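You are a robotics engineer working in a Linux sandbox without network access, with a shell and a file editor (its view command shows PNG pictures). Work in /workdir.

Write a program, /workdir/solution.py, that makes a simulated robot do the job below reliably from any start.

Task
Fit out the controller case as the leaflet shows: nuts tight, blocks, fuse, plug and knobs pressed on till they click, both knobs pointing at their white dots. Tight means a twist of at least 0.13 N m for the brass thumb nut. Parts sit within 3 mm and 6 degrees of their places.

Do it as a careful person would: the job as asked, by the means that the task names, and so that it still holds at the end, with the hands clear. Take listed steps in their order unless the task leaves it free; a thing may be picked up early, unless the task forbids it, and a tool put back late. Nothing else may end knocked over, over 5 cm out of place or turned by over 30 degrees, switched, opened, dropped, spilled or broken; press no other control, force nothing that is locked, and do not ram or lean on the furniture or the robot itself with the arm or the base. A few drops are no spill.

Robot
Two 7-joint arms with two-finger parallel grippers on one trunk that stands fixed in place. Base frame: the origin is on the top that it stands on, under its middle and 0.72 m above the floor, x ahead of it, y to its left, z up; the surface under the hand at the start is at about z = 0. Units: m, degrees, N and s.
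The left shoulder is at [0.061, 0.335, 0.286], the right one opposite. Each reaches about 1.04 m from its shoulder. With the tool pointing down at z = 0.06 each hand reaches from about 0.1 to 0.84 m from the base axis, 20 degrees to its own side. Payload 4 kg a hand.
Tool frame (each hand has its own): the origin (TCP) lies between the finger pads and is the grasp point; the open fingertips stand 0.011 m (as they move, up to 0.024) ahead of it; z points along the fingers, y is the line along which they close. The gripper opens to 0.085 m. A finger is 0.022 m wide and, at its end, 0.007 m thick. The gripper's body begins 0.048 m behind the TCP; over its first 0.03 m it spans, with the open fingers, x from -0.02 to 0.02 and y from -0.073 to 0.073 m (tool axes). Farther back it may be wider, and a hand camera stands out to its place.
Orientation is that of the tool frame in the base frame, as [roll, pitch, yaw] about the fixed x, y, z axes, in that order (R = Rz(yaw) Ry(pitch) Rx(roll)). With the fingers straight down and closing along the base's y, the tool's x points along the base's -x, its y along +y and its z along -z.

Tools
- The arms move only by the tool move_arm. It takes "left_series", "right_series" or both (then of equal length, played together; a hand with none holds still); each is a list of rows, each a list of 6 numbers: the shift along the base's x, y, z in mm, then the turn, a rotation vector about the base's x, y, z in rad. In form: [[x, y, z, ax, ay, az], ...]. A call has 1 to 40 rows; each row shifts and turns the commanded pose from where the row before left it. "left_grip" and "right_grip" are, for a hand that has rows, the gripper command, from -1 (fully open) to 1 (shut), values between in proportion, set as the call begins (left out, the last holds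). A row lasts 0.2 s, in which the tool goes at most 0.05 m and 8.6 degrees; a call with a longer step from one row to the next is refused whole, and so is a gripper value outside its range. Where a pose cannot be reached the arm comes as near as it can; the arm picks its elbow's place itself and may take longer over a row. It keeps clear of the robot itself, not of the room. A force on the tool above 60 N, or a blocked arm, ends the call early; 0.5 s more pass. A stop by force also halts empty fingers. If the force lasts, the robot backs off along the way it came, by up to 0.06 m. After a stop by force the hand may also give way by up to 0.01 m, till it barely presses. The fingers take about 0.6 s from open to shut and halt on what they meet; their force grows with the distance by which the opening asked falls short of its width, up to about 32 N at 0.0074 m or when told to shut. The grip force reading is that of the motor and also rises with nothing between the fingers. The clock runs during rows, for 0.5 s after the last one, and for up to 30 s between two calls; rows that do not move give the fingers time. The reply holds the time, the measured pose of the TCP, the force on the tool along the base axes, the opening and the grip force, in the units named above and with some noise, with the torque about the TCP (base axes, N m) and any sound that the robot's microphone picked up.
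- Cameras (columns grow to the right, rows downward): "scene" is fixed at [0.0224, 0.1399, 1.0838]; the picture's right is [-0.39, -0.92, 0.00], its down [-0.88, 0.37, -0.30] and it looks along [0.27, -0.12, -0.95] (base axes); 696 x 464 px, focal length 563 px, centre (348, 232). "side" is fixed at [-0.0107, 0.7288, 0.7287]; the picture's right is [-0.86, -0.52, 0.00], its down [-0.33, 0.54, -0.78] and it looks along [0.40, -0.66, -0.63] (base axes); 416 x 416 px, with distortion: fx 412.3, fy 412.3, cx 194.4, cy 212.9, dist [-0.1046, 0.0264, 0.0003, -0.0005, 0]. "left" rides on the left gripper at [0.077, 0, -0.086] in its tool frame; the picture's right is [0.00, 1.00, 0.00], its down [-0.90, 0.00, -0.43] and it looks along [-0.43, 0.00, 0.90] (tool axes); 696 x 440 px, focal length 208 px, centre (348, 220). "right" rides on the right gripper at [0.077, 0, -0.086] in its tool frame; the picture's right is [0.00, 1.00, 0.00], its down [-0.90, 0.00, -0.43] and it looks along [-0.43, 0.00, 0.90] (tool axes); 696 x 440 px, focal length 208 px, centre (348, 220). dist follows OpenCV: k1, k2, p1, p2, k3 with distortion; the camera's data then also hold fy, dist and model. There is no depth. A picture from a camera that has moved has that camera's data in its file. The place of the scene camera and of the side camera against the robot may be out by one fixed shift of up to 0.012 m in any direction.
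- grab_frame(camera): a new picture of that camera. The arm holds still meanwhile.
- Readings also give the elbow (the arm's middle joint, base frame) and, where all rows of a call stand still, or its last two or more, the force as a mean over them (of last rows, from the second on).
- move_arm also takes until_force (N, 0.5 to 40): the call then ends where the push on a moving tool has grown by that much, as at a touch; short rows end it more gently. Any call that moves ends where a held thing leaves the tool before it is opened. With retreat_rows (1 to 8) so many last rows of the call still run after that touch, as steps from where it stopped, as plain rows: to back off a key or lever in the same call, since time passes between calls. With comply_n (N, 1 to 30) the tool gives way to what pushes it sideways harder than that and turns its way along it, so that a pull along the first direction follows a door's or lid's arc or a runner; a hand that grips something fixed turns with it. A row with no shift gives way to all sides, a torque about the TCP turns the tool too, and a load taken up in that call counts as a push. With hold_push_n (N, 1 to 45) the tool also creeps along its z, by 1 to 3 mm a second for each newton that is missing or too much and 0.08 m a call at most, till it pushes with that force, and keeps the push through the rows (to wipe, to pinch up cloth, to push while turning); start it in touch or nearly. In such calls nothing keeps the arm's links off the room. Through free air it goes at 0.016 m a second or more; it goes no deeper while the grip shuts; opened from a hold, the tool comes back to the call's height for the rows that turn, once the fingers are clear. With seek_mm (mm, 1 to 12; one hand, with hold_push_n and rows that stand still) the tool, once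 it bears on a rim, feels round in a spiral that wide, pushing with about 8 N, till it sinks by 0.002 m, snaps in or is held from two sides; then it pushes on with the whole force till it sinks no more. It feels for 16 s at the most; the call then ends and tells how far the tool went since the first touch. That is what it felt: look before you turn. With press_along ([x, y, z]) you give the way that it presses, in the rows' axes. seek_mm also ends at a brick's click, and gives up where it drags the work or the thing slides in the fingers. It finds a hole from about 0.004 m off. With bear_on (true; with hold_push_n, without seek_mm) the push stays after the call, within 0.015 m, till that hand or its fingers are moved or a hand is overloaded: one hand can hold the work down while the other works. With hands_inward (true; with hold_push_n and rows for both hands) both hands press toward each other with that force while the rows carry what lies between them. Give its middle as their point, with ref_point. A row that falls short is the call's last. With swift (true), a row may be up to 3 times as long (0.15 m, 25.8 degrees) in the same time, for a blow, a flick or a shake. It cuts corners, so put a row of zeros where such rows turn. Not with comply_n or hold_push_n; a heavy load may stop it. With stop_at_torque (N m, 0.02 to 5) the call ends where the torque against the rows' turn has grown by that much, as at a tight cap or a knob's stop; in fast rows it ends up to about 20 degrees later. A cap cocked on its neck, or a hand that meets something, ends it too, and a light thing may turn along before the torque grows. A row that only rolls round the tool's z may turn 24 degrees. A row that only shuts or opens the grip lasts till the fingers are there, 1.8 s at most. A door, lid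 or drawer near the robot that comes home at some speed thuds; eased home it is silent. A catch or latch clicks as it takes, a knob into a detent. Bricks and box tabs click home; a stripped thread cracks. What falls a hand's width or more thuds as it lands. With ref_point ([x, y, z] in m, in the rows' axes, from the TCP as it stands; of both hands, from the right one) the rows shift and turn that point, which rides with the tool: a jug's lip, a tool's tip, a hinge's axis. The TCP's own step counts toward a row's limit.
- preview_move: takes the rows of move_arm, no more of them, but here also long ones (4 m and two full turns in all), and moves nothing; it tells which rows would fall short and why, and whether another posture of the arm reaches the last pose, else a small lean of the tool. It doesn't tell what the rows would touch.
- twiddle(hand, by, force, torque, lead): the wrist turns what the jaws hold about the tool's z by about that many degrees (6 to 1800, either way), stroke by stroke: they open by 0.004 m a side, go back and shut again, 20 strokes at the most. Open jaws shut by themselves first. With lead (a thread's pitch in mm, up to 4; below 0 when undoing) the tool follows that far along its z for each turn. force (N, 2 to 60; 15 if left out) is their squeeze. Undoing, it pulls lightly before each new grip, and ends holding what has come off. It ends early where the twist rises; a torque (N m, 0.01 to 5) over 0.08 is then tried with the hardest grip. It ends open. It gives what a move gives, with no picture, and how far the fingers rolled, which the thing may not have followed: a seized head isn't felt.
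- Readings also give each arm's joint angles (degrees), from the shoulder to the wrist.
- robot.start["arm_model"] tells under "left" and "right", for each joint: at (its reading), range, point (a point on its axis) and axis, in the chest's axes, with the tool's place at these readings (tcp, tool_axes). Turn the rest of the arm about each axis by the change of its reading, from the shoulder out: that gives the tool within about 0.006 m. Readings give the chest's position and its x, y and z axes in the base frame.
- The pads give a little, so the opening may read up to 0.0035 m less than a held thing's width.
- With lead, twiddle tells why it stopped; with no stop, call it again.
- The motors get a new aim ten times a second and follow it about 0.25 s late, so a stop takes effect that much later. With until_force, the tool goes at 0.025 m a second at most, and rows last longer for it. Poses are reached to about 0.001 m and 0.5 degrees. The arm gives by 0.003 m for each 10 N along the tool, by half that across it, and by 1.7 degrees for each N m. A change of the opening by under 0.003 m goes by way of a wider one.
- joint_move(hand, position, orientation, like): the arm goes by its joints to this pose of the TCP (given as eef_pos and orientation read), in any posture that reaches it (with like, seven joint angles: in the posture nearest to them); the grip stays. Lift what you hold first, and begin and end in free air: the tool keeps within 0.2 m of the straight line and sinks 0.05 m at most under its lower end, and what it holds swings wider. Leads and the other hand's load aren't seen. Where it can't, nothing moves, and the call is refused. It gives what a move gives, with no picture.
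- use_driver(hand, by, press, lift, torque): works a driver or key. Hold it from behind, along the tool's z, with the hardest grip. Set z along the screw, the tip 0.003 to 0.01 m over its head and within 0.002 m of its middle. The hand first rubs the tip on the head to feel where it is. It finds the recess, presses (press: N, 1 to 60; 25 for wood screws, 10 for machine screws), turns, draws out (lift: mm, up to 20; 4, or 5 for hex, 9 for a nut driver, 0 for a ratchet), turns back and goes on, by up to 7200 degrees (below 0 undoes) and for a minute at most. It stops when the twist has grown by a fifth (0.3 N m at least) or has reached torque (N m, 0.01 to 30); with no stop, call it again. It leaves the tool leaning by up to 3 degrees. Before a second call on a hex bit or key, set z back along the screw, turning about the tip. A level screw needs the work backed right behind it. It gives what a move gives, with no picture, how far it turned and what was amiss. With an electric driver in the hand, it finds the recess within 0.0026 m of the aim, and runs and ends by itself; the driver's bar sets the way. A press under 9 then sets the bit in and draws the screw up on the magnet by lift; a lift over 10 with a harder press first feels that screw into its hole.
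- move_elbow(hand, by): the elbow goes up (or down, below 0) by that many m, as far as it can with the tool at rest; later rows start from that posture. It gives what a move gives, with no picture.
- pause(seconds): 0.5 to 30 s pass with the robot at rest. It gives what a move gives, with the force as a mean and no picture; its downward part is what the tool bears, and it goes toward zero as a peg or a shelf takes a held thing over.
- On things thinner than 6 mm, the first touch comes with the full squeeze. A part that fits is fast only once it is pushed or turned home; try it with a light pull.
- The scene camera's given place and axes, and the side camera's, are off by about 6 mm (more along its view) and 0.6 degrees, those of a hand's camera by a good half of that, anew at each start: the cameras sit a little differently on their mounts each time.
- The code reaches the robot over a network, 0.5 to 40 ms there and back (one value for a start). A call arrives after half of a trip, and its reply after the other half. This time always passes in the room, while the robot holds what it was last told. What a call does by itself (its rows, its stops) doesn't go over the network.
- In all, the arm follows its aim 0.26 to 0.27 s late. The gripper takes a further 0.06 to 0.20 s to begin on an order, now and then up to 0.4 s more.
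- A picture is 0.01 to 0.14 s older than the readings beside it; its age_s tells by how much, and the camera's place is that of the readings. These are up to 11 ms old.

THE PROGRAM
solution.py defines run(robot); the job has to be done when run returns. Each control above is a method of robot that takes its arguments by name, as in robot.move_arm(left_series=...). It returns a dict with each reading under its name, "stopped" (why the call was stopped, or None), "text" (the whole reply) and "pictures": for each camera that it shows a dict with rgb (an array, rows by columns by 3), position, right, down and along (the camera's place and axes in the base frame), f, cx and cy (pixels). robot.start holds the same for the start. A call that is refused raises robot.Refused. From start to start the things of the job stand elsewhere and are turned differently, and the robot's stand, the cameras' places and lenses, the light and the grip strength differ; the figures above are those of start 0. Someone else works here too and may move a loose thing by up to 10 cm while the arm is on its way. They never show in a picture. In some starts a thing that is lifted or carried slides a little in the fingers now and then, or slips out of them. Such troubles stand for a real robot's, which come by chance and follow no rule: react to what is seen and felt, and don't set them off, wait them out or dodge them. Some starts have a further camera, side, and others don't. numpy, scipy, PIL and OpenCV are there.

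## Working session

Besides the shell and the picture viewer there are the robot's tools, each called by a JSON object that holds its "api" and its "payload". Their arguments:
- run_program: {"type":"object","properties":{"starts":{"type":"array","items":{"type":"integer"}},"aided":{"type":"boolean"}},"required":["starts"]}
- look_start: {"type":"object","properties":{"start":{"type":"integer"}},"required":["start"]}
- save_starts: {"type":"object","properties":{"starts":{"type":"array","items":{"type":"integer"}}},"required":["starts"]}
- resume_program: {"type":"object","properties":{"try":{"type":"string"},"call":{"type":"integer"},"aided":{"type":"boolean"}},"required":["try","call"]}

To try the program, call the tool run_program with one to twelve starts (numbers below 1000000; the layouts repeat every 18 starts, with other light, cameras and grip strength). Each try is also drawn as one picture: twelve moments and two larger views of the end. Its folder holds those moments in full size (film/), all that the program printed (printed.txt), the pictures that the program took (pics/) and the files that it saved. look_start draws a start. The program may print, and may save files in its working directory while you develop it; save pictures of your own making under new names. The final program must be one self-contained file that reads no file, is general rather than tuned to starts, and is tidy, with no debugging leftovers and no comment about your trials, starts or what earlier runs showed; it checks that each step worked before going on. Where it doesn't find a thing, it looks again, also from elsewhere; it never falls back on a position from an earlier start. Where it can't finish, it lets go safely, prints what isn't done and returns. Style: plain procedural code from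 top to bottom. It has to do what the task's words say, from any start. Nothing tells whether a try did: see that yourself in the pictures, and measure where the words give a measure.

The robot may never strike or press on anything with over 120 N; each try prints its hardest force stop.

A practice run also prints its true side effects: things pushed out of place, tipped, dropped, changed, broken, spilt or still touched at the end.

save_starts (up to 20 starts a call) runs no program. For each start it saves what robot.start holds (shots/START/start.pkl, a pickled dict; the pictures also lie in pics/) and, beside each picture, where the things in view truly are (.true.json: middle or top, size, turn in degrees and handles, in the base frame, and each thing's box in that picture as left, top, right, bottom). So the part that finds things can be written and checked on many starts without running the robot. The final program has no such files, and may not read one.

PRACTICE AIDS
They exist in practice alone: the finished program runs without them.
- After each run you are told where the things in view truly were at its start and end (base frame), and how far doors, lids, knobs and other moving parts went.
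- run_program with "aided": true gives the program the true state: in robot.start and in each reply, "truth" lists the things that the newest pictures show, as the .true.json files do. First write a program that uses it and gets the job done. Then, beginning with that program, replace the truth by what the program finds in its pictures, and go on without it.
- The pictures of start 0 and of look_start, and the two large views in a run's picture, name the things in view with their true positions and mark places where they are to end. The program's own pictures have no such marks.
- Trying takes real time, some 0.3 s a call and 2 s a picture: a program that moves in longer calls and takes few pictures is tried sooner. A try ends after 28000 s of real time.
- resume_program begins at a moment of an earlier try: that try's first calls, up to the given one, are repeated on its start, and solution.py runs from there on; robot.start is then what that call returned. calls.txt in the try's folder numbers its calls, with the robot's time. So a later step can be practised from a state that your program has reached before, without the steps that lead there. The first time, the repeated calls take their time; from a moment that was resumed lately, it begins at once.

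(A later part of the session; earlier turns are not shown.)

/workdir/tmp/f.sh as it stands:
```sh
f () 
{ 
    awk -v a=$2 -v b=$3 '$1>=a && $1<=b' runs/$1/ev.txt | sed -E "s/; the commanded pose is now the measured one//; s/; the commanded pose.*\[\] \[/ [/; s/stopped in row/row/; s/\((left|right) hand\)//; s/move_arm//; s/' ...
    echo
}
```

```bash
cd /workdir && source tmp/f.sh && f 036_start49 1055 1260 | cut -c1-150; f 036_start51 1075 1200 | grep -v pointing | cut -c1-150; f 036_start51 535 575 | cut -c1-150; f 036_start43 160 190 | cut -c1-150; f 036_start37 830 850 | cut -c1-190
```

```text
1062 inspect plug [496.0, 178.0, 9.0] #106+3 -> plug[496, 179, 9] y-81 t0 q1.38 (err [0.5, 0.6, 0.0] 1 tilt 0) | others: []
1062 pick plug left lean 0 cost 445 w21 g31 across -171 [-0.0, 0.0, 22.0] e [0.0, -0.0, 40.0]
1072 confirm #109 left lean 0 plug[495, 179, 9] y-81 t0 q1.51 (err [0.5, 1.1, 0.0] 1 tilt 0) moved [-0.1, 0.5, 0.0] 
1077 shut 21.4 [495.3, 179.0, 30.8]
1090 check_hold #110 left lean 0 plug[470, 58, 72] y-0 t1 q1.10 (err [-0.2, 0.4, 0.0] -1 tilt 37) moved [-1.1, 0.0, -3.4] pitch -0.6 believed err [0.8
1093 {until_force: 12} -> row 6 : the force on the tool changed [] [471.7, 58.3, 69.6] F [-1.2, 0.2, 1.7] gap 21.4
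1098 {hold_push_n: 16, seek_mm: 3} -> row 2 : it sank and bears again, or is [] [466.9, 58.8, 62.7] F [-0.5, -0.8, 1.6] gap 21.4
1098 PRINT plug: the plug didnt click home
1104 {until_force: 3} -> row 7 : the force on the tool changed [] [494.9, 169.1, 29.5] F [-0.3, 0.1, -0.5] gap 21.4
1116 inspect plug [495.0, 169.0, 12.0] #111+3 -> plug[497, 168, 9] y-32 t0 q1.34 (err [-0.3, -0.1, 0.0] 0 tilt 0) | others: []
1116 pick plug left lean 0 cost 513 w21 g31 across -122 [0.0, 0.0, 22.0] e [0.0, -0.0, 40.0]
1126 confirm #114 left lean 0 plug[496, 168, 9] y-33 t0 q1.44 (err [-1.0, 0.2, 0.0] -1 tilt 0) moved [-0.7, 0.3, 0.0] 
1131 shut 23.8 [495.6, 168.1, 30.2]
1142 check_hold #115 left lean 0 plug[471, 58, 67] y0 t3 q1.11 (err [-3.3, 0.2, -6.2] 9 tilt 48) moved [0.0, -0.0, 1.4] pitch 3.3 believed err [-3.3, 
1161 {hold_push_n: 16, seek_mm: 3} -> row 2 : it sank and bears again, or is [] [476.8, 55.2, 59.2] F [-0.7, 1.1, 1.9] gap 21.0
1161 PRINT plug: the plug didnt click home
1168 {until_force: 3} -> row 8 : the force on the tool changed [] [494.7, 169.6, 27.3] F [0.3, 0.1, 1.0] gap 21.0
1180 inspect plug [495.0, 170.0, 6.0] #116+3 -> plug[503, 166, 9] y-38 t0 q1.43 (err [-0.5, -0.3, 0.0] 1 tilt 0) | others: []
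1180 pick plug left lean 0 cost 507 w21 g31 across -128 [-0.0, 0.0, 22.0] e [-28.0, 21.0, 4.0]
1189 confirm #119 left lean 0 plug[503, 166, 9] y-39 t0 q1.48 (err [-0.5, -0.0, 0.0] 0 tilt 0) moved [0.0, 0.3, 0.0] 
1196 shut 0.1 [502.5, 165.1, 32.3]
1198 PRINT plug: the fingers didnt close on the plug alone
1208 inspect plug [503.0, 166.0, 9.0] #120+3 -> plug[512, 130, 9] y-56 t0 q1.19 (err [-0.2, 0.7, 0.0] 1 tilt 0) | others: []
1208 pick plug right lean 30 cost 701 w21 g31 across 34 [5.6, 0.0, 24.8] e [-11.0, 17.0, 35.0]
1226 confirm #123 right lean 30 plug[512, 129, 9] y-54 t0 q1.22 (err [-0.1, 0.4, 0.0] 3 tilt 0) moved [0.1, -0.2, 0.0] 
1232 shut 21.7 [507.9, 135.6, 33.1]
1243 check_hold #124 right lean 30 plug[472, 59, 69] y0 t0 q1.59 (err [0.7, -0.3, 0.1] 1 tilt 2) moved [-0.9, 0.0, 0.1] pitch 0.2 believed err [-0.2, 
1246 {until_force: 12} -> row 8 : the force on the tool changed [heard: snap] [464.0, 58.8, 65.9] F [0.2, 1.2, -3.4] gap 21.7
1257 height_seen #126 0.23 plug[471, 59, 42] y-0 t0 q1.58 (err [0.4, -0.4, -0.5] 1 tilt 1) off [0.3, -0.0, -0.2]
1257 PRINT The case is fitted out.

1086 inspect knob [371.0, -110.0, 10.0] #104+3 -> knob[372, -110, 10] y-84 t0 q1.43 (err [0.6, 0.3, -0.5] 3 tilt 0) | others: []
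1086 pick knob right lean 0 cost -54 w15 g35 across 0 [0.0, 0.0, 22.5] e [0.0, 0.0, 0.0]
1096 confirm #107 right lean 0 knob[371, -110, 10] y-86 t0 q1.45 (err [0.2, 0.3, -0.5] 1 tilt 0) moved [-0.4, -0.0, 0.0] final err [0.2, -0.4, -0.5] 1
1100 shut 15.2 [370.8, -110.6, 32.8]
1103 PRINT knob: no free way for the right arm
1108 {until_force: 3} -> row 8 : the force on the tool changed [] [443.9, -60.6, 32.5] F [0.7, -0.8, -0.2] gap 15.2
1120 inspect knob [444.0, -60.0, 9.0] #108+3 -> knob[444, -59, 10] y-79 t0 q1.43 (err [0.2, 0.6, -0.5] 7 tilt 0) | others: []
1120 pick knob right lean 0 cost -47 w15 g35 across 0 [0.0, 0.0, 22.5] e [0.0, 0.0, 0.0]
1127 confirm #111 right lean 0 knob[444, -59, 10] y-81 t0 q1.45 (err [-0.2, 0.6, -0.5] 5 tilt 0) moved [-0.4, 0.0, 0.0] final err [-0.2, 0.0, -0.5] 0 
1132 shut 15.3 [443.3, -59.7, 31.3]
1135 PRINT knob: no free way for the right arm
1139 {until_force: 3} -> row 8 : the force on the tool changed [] [445.0, -59.7, 31.1] F [-0.9, -0.4, -0.2] gap 15.3
1152 inspect knob [445.0, -60.0, 9.0] #112+3 -> knob[445, -59, 10] y-89 t0 q1.49 (err [-0.3, -0.4, -0.5] -3 tilt 0) | others: []
1152 pick knob right lean 0 cost -44 w15 g35 across -90 [0.0, 0.0, 22.5] e [0.0, 0.0, 0.0]
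1160 confirm #115 right lean 0 knob[445, -59, 10] y-87 t0 q1.44 (err [0.1, -0.5, -0.5] -1 tilt 0) moved [0.4, -0.0, 0.0] final err [-0.3, -0.5, -0.5] 
1165 shut 15.2 [445.1, -59.4, 32.2]
1177 check_hold #116 right lean 0 knob[377, -289, 82] y-0 t1 q1.15 (err [-0.3, -0.1, -0.0] 2 tilt 0) moved [0.6, -0.0, -1.2] pitch -0.8 believed err [
1180 {until_force: 12} -> row 9 : the force on the tool changed [heard: snap] [377.4, -289.5, 73.3] F [0.4, -0.1, 0.6] gap 15.2
1193 height_seen #119 0.89 knob[377, -290, 52] y-0 t0 q1.41 (err [0.2, 0.3, 0.8] 2 tilt 0) off [-0.2, 0.0, 0.8]
1193 == fit plug

544 inspect nut [150.0, -51.0, 9.0] #40+3 -> nut[147, -50, 8] y1 t0 q1.34 (err [0.0, 0.3, -0.5] 0 tilt 0) | others: []
544 pick nut right lean 0 cost -50 w18 g38 across 105 [0.0, 0.0, 20.5] e [0.0, 0.0, 0.0]
554 confirm #43 right lean 0 nut[148, -50, 8] y1 t0 q1.60 (err [0.8, 0.1, -0.5] 0 tilt 0) moved [0.7, -0.2, 0.0] 
558 shut 0.0 [148.1, -49.5, 28.5]
559 PRINT nut: the fingers didnt close on the nut alone
569 inspect nut [148.0, -50.0, 8.0] #44+3 -> None | others: []

169 confirm #29 right lean 15 nut[311, 347, 8] y-3 t0 q1.26 (err [0.2, 0.4, -0.5] 0 tilt 0) moved [0.1, 0.0, 0.0] 
174 shut 0.0 [314.2, 344.5, 29.6]
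175 PRINT nut: the fingers didnt close on the nut alone
189 inspect nut [311.0, 347.0, 8.0] #30+3 -> None | others: []

837 confirm #68 right lean 15 block4[666, -289, 10] y49 t0 q1.36 (err [-0.0, 0.4, -0.5] 1 tilt 0) moved [0.2, 0.5, 0.0] 
841 shut 14.6 [663.2, -285.9, 33.5]
848 check_hold #69 right lean 15 block4[612, -437, 70] y45 t9 q1.10 (err [2.2, -2.8, -0.1] -0 tilt 1) moved [-3.8, 0.0, 1.5] pitch -8.4 believed err [-0.4, -0.2, 0.3] -0 
848 PRINT block4: the block4 has shifted in the fingers
```

```bash
cd /workdir; wc -l src/*.py; ls tmp runs
```

```text
  120 src/a_base.py
  273 src/b_arm.py
   69 src/c_look.py
  126 src/c_see.py
  220 src/d_shape.py
  183 src/d_think.py
   87 src/d_where.py
  551 src/e_job.py
   28 src/f_main.py
 1657 total
runs:
002_start0
003_start0
004_start0
005_start0
006_start0
007_start0
008_start0
009_start0
010_start0
011_start0
012_start1
012_start15
012_start7
012_start8
013_start10
013_start11
013_start12
013_start13
013_start14
013_start18
013_start2
013_start3
013_start4
013_start5
013_start6
013_start9
014_start0
015_start0
015_start1
015_start10
015_start11
015_start12
015_start13
015_start14
015_start15
015_start4
015_start7
015_start8
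015_start9
016_start0
017_start0
018_start0
019_start0
020_start16
020_start17
020_start2
020_start3
020_start5
020_start6
020_start7
020_start8
021_start0
021_start1
021_start10
021_start14
021_start5
021_start7
022_start14
023_start14
024_start14
025_start14
026_start14
027_start0
027_start1
027_start10
027_start14
027_start5
027_start7
028_start14
029_start0
029_start1
029_start10
029_start13
029_start14
029_start15
029_start7
029_start8
030_start1
031_start10
032_start10
033_start20
033_start21
033_start22
033_start23
033_start24
033_start27
033_start29
033_start30
034_start19
034_start25
034_start28
034_start31
034_start33
034_start34
034_start35
034_start45
035_start31
036_start36
036_start37
036_start39
036_start43
036_start46
036_start49
036_start51
036_start53

tmp:
D.pkl
a.png
aided.py
b.png
board0.npy
build.sh
build_aided.sh
cal.pkl
cal_020_start16.pkl
cal_020_start17.pkl
cal_020_start2.pkl
cal_020_start3.pkl
cal_020_start5.pkl
cal_020_start6.pkl
cal_020_start7.pkl
cal_020_start8.pkl
cal_027_start0.pkl
cal_027_start1.pkl
cal_027_start10.pkl
cal_027_start14.pkl
cal_027_start5.pkl
cal_027_start7.pkl
cal_029_start0.pkl
cal_029_start10.pkl
cal_029_start13.pkl
cal_029_start14.pkl
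cal_029_start15.pkl
cal_029_start7.pkl
cal_033_start20.pkl
cal_033_start21.pkl
cal_033_start22.pkl
cal_033_start23.pkl
cal_033_start24.pkl
cal_033_start29.pkl
cal_033_start30.pkl
cal_034_start19.pkl
cal_034_start25.pkl
cal_034_start28.pkl
cal_034_start31.pkl
cal_034_start33.pkl
cal_034_start34.pkl
cal_034_start35.pkl
cal_034_start45.pkl
case0.npy
col.pkl
collect.py
d_right0.npy
data.py
dev.py
devlog.py
e1.py
e2.py
e3.py
env.py
f.sh
fake.py
few.pkl
groups.py
k1.py
k10.py
k11.py
k2.py
k3.py
k4.py
k5.py
k6.py
k7.py
k8.py
k9.py
knobs.pkl
log.pkl
mkresume.py
mv.py
o1.txt
o2.txt
p1.txt
p2.txt
rec.pkl
scenes0.png
scenes1.png
scenes2.png
show.py
src_027
src_029
src_033
src_034
src_036
sub.py
t1.py
t10.py
t11.py
t12.py
t13.py
t2.py
t2s.py
t3.py
t4.py
t5.py
t6.py
t7.py
t8.py
t9.py
t_cal.py
t_cal15.py
t_cal2.py
t_cal3.py
t_case.py
t_col.py
t_drop.py
t_hint.py
t_ik.py
t_leads.py
t_leads2.py
t_leads3.py
t_plan.py
t_plug.py
t_snag.py
t_tex.py
truth.py
v1.py
v2.py
v3.py
v4.py
x1.py
x2.py
x3.py
x4.py
x5.py
```

```bash
cd /workdir; cat src/a_base.py src/b_arm.py
```

```text
"""Fit out the controller case: board, nuts, terminal blocks, fuse, knobs and plug.

Lengths are in mm, angles in degrees, and poses are 4 x 4 matrices in the base frame.
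"""
import itertools
from types import SimpleNamespace

import cv2
import numpy as np
from scipy.ndimage import gaussian_filter1d
from scipy.optimize import least_squares, minimize
from scipy.spatial.distance import cdist
from scipy.spatial.transform import Rotation

inv = np.linalg.inv
norm = np.linalg.norm

# The case: origin on the bench under its middle, x away from the cable glands.
RIM = 78.0
CASE_HOLES = np.array([[x, y, RIM] for x in (-128.2, 128.2) for y in (-79.1, 79.1)])
SWITCH = np.array([-117.5, 57.0, 57.0])
LEAD_REACH = 310.0
FITTINGS = [((-164, -66, 0), (-140, -40, 54)), ((-171, -40, 0), (-140, 35, 61)),
            ((-168, 44, 0), (-140, 72, 58)), ((-134, 48, 0), (-108, 84, 60))]
FITTINGS += [((x - 10, y - 11, 0), (x + 10, y + 11, 4)) for x in (-105, 105) for y in (-101, 101)]
BOARD_SEAT = (10.0, 0.0, 34.0)
BENCH = [(-30, -270), (-250, -220), (-290, 20), (-130, 230), (100, 230)]

# The board: origin in the middle of its upper face, x away from the green headers.
RINGS = np.array([[-40.0, y, 0] for y in (-45, 0, 45)])
DOTS = np.array([[57.5, -50, 0], [7.5, -50, 0]])
SINK = (12.0, 0.0, 15.2)
COMPONENTS = [((-102, -78, -30), (102, 78, 1)), ((-1, 30, 0), (23, 69, 33)), ((86, 62, 0), (94, 70, 12)),
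              ((66, -56, 0), (78, -44, 7)), ((16, -56, 0), (28, -44, 7)), ((69, -4, 0), (75, 4, 7)),
              ((63, 41, 0), (69, 55, 7)), ((-84, -68, 0), (-78, -36, 7)), ((-84, -11, 0), (-78, 11, 7)),
              ((-84, 36, 0), (-78, 68, 7))]

# Loose parts: origin in the middle; wire openings, pointer and lead face -x.
SIZE = {"nut": (18, 18, 15), "block4": (15, 38, 21), "block3": (15, 29, 21),
        "fuse": (13, 16, 22), "knob": (15, 15, 19), "plug": (13, 21, 18),
        "board": (34, 24, 36.6)}
ROUND = ("nut", "knob")
STEEPEST = {"nut": 2, "block4": 32, "block3": 32, "fuse": 32, "knob": 32, "plug": 47, "board": 32}

# The leaflet's steps after the board: part and the place of its middle on the board.
STEPS = [("nut", (-40, 0, 7.5)), ("nut", (-40, -45, 7.5)), ("nut", (-40, 45, 7.5)),
         ("block4", (-81, -52, 10.5)), ("block3", (-81, 0, 10.5)), ("block4", (-81, 52, 10.5)),
         ("fuse", (72, 0, 11)), ("knob", (72, -50, 17)), ("knob", (22, -50, 17)),
         ("plug", (66, 48, 9))]

SIDE = {"left": 1, "right": -1}
HOVER = 140.0
TIGHT = 0.13
SNAG = 10000  # the cost of a grasp that may catch the lead
NO_PLAN = (np.inf, None, None)

S = SimpleNamespace()


class Trouble(Exception):
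    """An attempt went wrong; the step may be tried again."""


class Failure(Exception):
    """The job can't be finished."""


# ---------------------------------------------------------------- geometry

def shift(x=0.0, y=0.0, z=0.0):
    T = np.eye(4)
    T[:3, 3] = x, y, z
    return T


def turn(axis, angle):
    c, s = np.cos(np.radians(angle)), np.sin(np.radians(angle))
    i, j = {"x": (1, 2), "y": (2, 0), "z": (0, 1)}[axis]
    T = np.eye(4)
    T[i, i], T[i, j], T[j, i], T[j, j] = c, -s, s, c
    return T


def flat(x, y, yaw, z=0.0):
    return shift(x, y, z) @ turn("z", yaw)


def nudge(v):
    """The pose, or poses, of a shift v[:3] and a rotation vector v[3:]."""
    T = np.tile(np.eye(4), v.shape[:-1] + (1, 1))
    T[..., :3, 3], T[..., :3, :3] = v[..., :3], Rotation.from_rotvec(v[..., 3:], degrees=True).as_matrix()
    return T


def apply(T, points):
    return np.asarray(points, float) @ T[:3, :3].T + T[:3, 3]


def heading(v):
    return np.degrees(np.arctan2(v[1], v[0]))


def wrap(angle):
    return (angle + 180) % 360 - 180


def at_height(T, z):
    return shift(z=z - T[2, 3]) @ T


def circle(radius, count, z=0.0):
    a = np.linspace(0, 2 * np.pi, count, endpoint=False)
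    return np.c_[radius * np.cos(a), radius * np.sin(a), np.full(count, z)]


def grid(*axes):
    return np.stack(np.meshgrid(*axes, indexing="ij"), -1).reshape(-1, len(axes)).astype(float)


DOWN = turn("y", 180)


# ---------------------------------------------------------------- arm model

UPPER, FORE, WRIST = 420.8, 314.3, 309.5
LOW = np.array([-170, -120, -170, 8, -170, 12, -168])
HIGH = np.array([170, 120, 170, 143.5, 170, 114, 168])


def shoulder(hand):
    return np.array([60.0, 330.0 * SIDE[hand], 286.0])


def solve(hand, T):
    """Joint angles for a tool pose with the elbow up, or None."""
    s = SIDE[hand]
    w = T[:3, 3] - WRIST * T[:3, 2] - shoulder(hand)
    d = norm(w)
    if not abs(UPPER - FORE) < d < UPPER + FORE:
        return None
    q4 = np.degrees(np.arccos((d * d - UPPER ** 2 - FORE ** 2) / (2 * UPPER * FORE)))
    q2 = np.degrees(np.arccos(w[2] / d) - np.arccos((UPPER ** 2 + d * d - FORE ** 2) / (2 * UPPER * d)))
    W = turn("y", -q2 - q4) @ turn("z", -heading(w)) @ T @ turn("z", 180)
    q5 = heading(W[:2, 2])
    W = turn("z", -q5) @ W
    q6 = heading((W[2, 2], W[0, 2]))
    q = np.array([-s * heading(w), q2, 0, q4, s * q5, q6, s * heading((W[1, 1], W[1, 0]))])
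    return q if (q >= LOW).all() and (q <= HIGH).all() else None


def links(hand, q):
    """Elbow, wrist and tool pose at these joint angles."""
    s = SIDE[hand]
    E = shift(*shoulder(hand)) @ turn("z", -s * q[0]) @ turn("y", q[1]) @ shift(z=UPPER)
    W = E @ turn("z", s * q[2]) @ turn("y", q[3]) @ shift(z=FORE)
    T = W @ turn("z", s * q[4]) @ turn("y", q[5]) @ turn("z", s * q[6] + 180) @ shift(z=WRIST)
    return E[:3, 3], W[:3, 3], T


def gripper(gap):
    """Balls (x, y, z, radius) in the tool frame that outline the hand at this opening."""
    g = gap / 2
    rows = [(24, g + 7, 11), (17, g + 7, 11), (16, g + 14, 11), (6, g + 14, 11), (-4, g + 14, 11),
            (-14, g + 14, 11), (-21, g + 30, 19), (-36, g * 0.7 + 42, 19), (-52, g * 0.4 + 55, 19),
            (-70, 66, 19)]
    balls = [(a * half, b * y, z, 0) for z, outer, half in rows for y in (g, outer)
             for a in (-1, 0, 1) for b in (-1, 1)]
    balls += [(0, 0, -85, 40), (77, 0, -92, 26), (-36, 0, -100, 26), (52, 22, -150, 38), (52, -22, -150, 38)]
    balls += [(0, 0, -z, 46) for z in (125, 165, 205, 245, 285)]
    return np.array(balls, float)


def box(T, low, high, upright_cylinder=False):
    low, high = np.array(low, float), np.array(high, float)
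    return inv(T @ shift(*(low + high) / 2)), (high - low) / 2, upright_cylinder


def thing_boxes(thing):
    half = np.array(SIZE[thing.kind]) / 2
    found = [box(thing.T, -half, half, thing.kind in ROUND)]
    if thing.kind == "board":
        found += [box(thing.T @ inv(shift(*SINK)), low, high) for low, high in COMPONENTS]
    return found


def outline(kind):
    """Balls in a part's own frame that outline it."""
    if kind == "board":
        points = grid(np.linspace(-101, 101, 9), np.linspace(-77, 77, 7), [-3]) - SINK
    elif kind in ROUND:
        points = np.vstack([circle(SIZE[kind][0] / 2, 8, z * SIZE[kind][2] / 2) for z in (-1, 1)])
    else:
        points = grid((-0.5, 0.5), np.linspace(-0.5, 0.5, 5), (-0.5, 0.5)) * SIZE[kind]
    return np.c_[points, np.zeros(len(points))]


def fixtures(more=()):
    """Boxes for the robot's stand, the case, the leaflet, the walls, the rack and what is fitted."""
    eye = np.eye(4)
    found = [box(eye, (-100, -26, 0), (62, 26, 102)), box(eye, (-47, -47, 0), (47, 47, 45), True),
             box(shift(-5, 0, 100) @ turn("y", -14), (-22, -22, 0), (22, 22, 900), True)]
    for name in SIDE:
        found.append(box(shift(*shoulder(name)), (-48, -48, -286), (48, 48, -90), True))
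        found.append(box(shift(*shoulder(name)), (-68, -68, -90), (68, 68, 60), True))
    if S.case is not None:
        for s in (-1, 1):
            found.append(box(S.case @ shift(y=87 * s), (-134, -3, 0), (134, 3, RIM)))
            found.append(box(S.case @ shift(x=136.5 * s), (-3, -85, 0), (3, 85, RIM)))
            fence = max(680 + 120 * s, max(s * apply(inv(S.case), shoulder(name))[1] for name in SIDE) + 220)
            found.append(box(S.case @ shift(y=s * (fence + 300)), (-2000, -300, 0), (2000, 300, 2000)))
            found.append(box(S.case @ shift(x=s * 715 - 35), (-300, -2000, 0), (300, 2000, 2000)))
        found += [box(S.case, low, high) for low, high in FITTINGS]
        leaflet, half = (S.case @ shift(150), 320) if S.leaflet is None else (S.leaflet, 212)
        found.append(box(leaflet @ turn("y", 27), (0, -half, -20), (150, half, 300)))
    found += [piece for thing in S.fitted for piece in thing_boxes(thing)]
    return [np.array(column) for column in zip(*found, *more)]


def obstacles(hand, but=None):
    """Boxes for all that this hand has to keep off when its turn comes, leaving out one thing."""
    found = [piece for thing in S.things if thing is not but for piece in thing_boxes(thing)]
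    other = "left" if hand == "right" else "right"
    elbow, wrist, tool = links(other, S.rest[other] if other == S.working else joints(other))
    for a, b, r in ((shoulder(other), elbow, 65), (elbow, wrist, 60), (wrist, tool[:3, 3], 95)):
        along = flat(*a[:2], heading(b - a), a[2]) @ turn("y", heading(((b - a)[2], norm((b - a)[:2]))))
        found.append(box(along, (-r, -r, -50), (r, r, norm(b - a) + 30), True))
    return fixtures(found)


def distance(balls, boxes):
    """The least distance between any of the balls and any of the boxes."""
    frames, half, cylinder = boxes
    p = np.abs(balls[:, :3] @ frames[:, :3, :3].transpose(0, 2, 1) + frames[:, None, :3, 3])
    p[cylinder, :, 0] = np.hypot(p[cylinder, :, 0], p[cylinder, :, 1])
    p[cylinder, :, 1] = 0
    p -= half[:, None]
    return (norm(np.maximum(p, 0), axis=2) + np.minimum(p.max(2), 0) - balls[:, 3]).min()


def carried(T, balls):
    return np.c_[apply(T, balls[:, :3]), balls[:, 3]]


def clearance(hand, q, balls, boxes):
    """The room left round the hand and forearm; thick parts count with a margin."""
    elbow, wrist, tool = links(hand, q)
    forearm = np.c_[np.linspace(elbow, wrist, 6), np.full(6, 52)]
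    balls = np.vstack([carried(tool, balls), forearm])
    balls[balls[:, 3] > 0, 3] += 6
    return min(distance(balls, boxes), (balls[:, 2] - balls[:, 3]).min() + 10)


# ---------------------------------------------------------------- moving

def act(name, **arguments):
    S.reply = getattr(S.robot, name)(**arguments)
    S.clicked = S.clicked or any(line.startswith("heard") and ("snap" in line or "click" in line)
                                 for line in S.reply["text"].splitlines())
    thing = S.held
    if thing is not None and opening(S.working) < thing.gap - 6:
        S.aim[S.working] = where(S.working)
        thing.T, S.held = at_height(where(S.working) @ thing.grasp, 10), None
        grip(S.working, thing.gap)
        raise Trouble(f"the {thing.kind} slipped out of the fingers")
    return S.reply["stopped"]


def where(hand):
    T = shift(*np.array(S.reply[hand + "_eef_pos"]) * 1000)
    T[:3, :3] = Rotation.from_euler("xyz", S.reply[hand + "_orientation"], degrees=True).as_matrix()
    return T


def joints(hand):
    return np.array(S.reply[hand + "_joint angles"])


def opening(hand):
    return S.reply[hand + "_finger_gap"] * 1000


def rows(hand, series, **options):
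    """Play rows, and keep track of the commanded pose."""
    try:
        stopped = act("move_arm", **{hand + "_series": np.array(series, float).tolist()}, **options)
    except S.robot.Refused as refusal:
        raise Trouble(f"a move was refused: {refusal}")
    if stopped or options.get("hold_push_n"):
        S.aim[hand] = where(hand)
    else:
        for row in series:
            S.aim[hand][:3, 3] += row[:3]
            S.aim[hand][:3, :3] = Rotation.from_rotvec(row[3:]).as_matrix() @ S.aim[hand][:3, :3]
    return stopped


def slide(hand, by, step=20.0, **options):
    count = min(40, max(1, int(np.ceil(norm(by) / step))))
    return rows(hand, [np.r_[np.array(by) / count, 0, 0, 0]] * count, **options)


def roll(hand, angle, step, **options):
    """Turn the tool about its own axis, clockwise as seen from behind it."""
    count = max(1, int(np.ceil(abs(angle) / step)))
    return rows(hand, [np.r_[0, 0, 0, S.aim[hand][:3, 2] * np.radians(angle / count)]] * count, **options)


def grip(hand, gap):
    rows(hand, [np.zeros(6)], **{hand + "_grip": float(np.clip(1 - gap / 42.5, -1, 1))})


def swing(hand, q):
    """Go by the joints to this posture; tells whether the robot took the order."""
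    T = links(hand, q)[2]
    try:
        stopped = act("joint_move", hand=hand, position=(T[:3, 3] / 1000).tolist(), like=q.tolist(),
                      orientation=Rotation.from_matrix(T[:3, :3]).as_euler("xyz", degrees=True).tolist())
    except S.robot.Refused:
        return False
    S.aim[hand] = where(hand) if stopped else T
    if stopped:
        raise Trouble(f"the {hand} arm was stopped: {stopped}")
    return True


def step_to(hand, T):
    q = solve(hand, T)
    if q is None or not swing(hand, q):
        raise Trouble(f"a pose is beyond the {hand} arm")


def routes(hand, start, goal, balls, boxes, tries=0, reach=np.inf):
    """Lists of postures that lead clear of everything to the goal, within reach of the switch; the tries are random."""
    up = np.array([0, -1, 0, 0, 0, 0.5, 0])
    need = min(15, clearance(hand, start, balls, boxes) - 2, clearance(hand, goal, balls, boxes) - 2)
    middle = (start + goal) / 2
    ahead = [np.array([np.clip(q[0], -45, 45), 10, 0, 95, 0, 75, q[6]]) for q in (start, middle, goal)]
    detours = [[], [middle + 3 * up], [middle + 8 * up], [middle + 20 * up], [start + 15 * up, goal + 15 * up], ahead[1:2],
               ahead[::2], [start + 30 * up, goal + 30 * up], [start + 15 * up, ahead[1], goal + 15 * up]]
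    for i in range(tries):
        near = np.random.normal([start, middle, goal], np.random.random() * np.array([30, 20, 0, 30, 0, 15, 30]))
        detours.append([np.clip(q, LOW + 1, HIGH - 1) for q in (near[:1], near[1:2], near[2:], near[::2], near)[i % 5]])
    switch = np.zeros(3) if S.case is None else apply(S.case, SWITCH)
    for via in detours:
        stops, places = [start] + via + [goal], [links(hand, q)[2][:3, 3] for q in via]
        if all(p[2] > HOVER - 26 and norm(p - switch) < reach for p in places) and all(
                clearance(hand, q, balls, boxes) >= need for a, b in zip(stops, stops[1:])
                for q in np.linspace(a, b, 3 + int(np.abs(b - a).max() / 5))):
            yield stops[1:]


def travel(hand, T, load=None):
    """Go through free air to T, by another way if one is refused; load is the thing in the hand."""
    balls, goal, boxes = gripper(opening(hand)), solve(hand, T), obstacles(hand, load)
    if load is not None:
        balls = np.vstack([balls, carried(load.grasp, outline(load.kind))])
    reach = LEAD_REACH if load is not None and load.kind == "plug" else np.inf
    for refused in range(0 if goal is None else 12):
        stops = next(itertools.islice(routes(hand, joints(hand), goal, balls, boxes, 1000, reach), refused, None), None)
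        if stops is None:
            break
        if all(swing(hand, q) for q in stops):
            return
    raise Trouble(f"no free way for the {hand} arm")


def rise(hand):
    height = where(hand)[2, 3]
    if height < HOVER - 26:
        slide(hand, (0, 0, HOVER - height))


def rest_posture(hand):
    """The arm folded up beside its base, as far outward as there is room."""
    boxes = obstacles(hand)
    postures = [np.array([-outward, 5, 0, 112, 0, 63, 0]) for outward in (60, 45, 30, 15, 0)]
    return next((q for q in postures if clearance(hand, q, gripper(85), boxes) > 10), joints(hand))


def park(hand):
    rise(hand)
    q = np.r_[S.rest[hand][:6], np.clip(joints(hand)[6], -160, 160)]
    if clearance(hand, q, gripper(85), obstacles(hand)) < 5:
        q = S.rest[hand]
    if np.abs(q - joints(hand)).max() > 3:
        travel(hand, links(hand, q)[2])


def take_turn(hand):
    """Let this arm work, with the other one out of its way."""
    if S.working != hand:
        park("left" if hand == "right" else "right")
        S.working = hand
```

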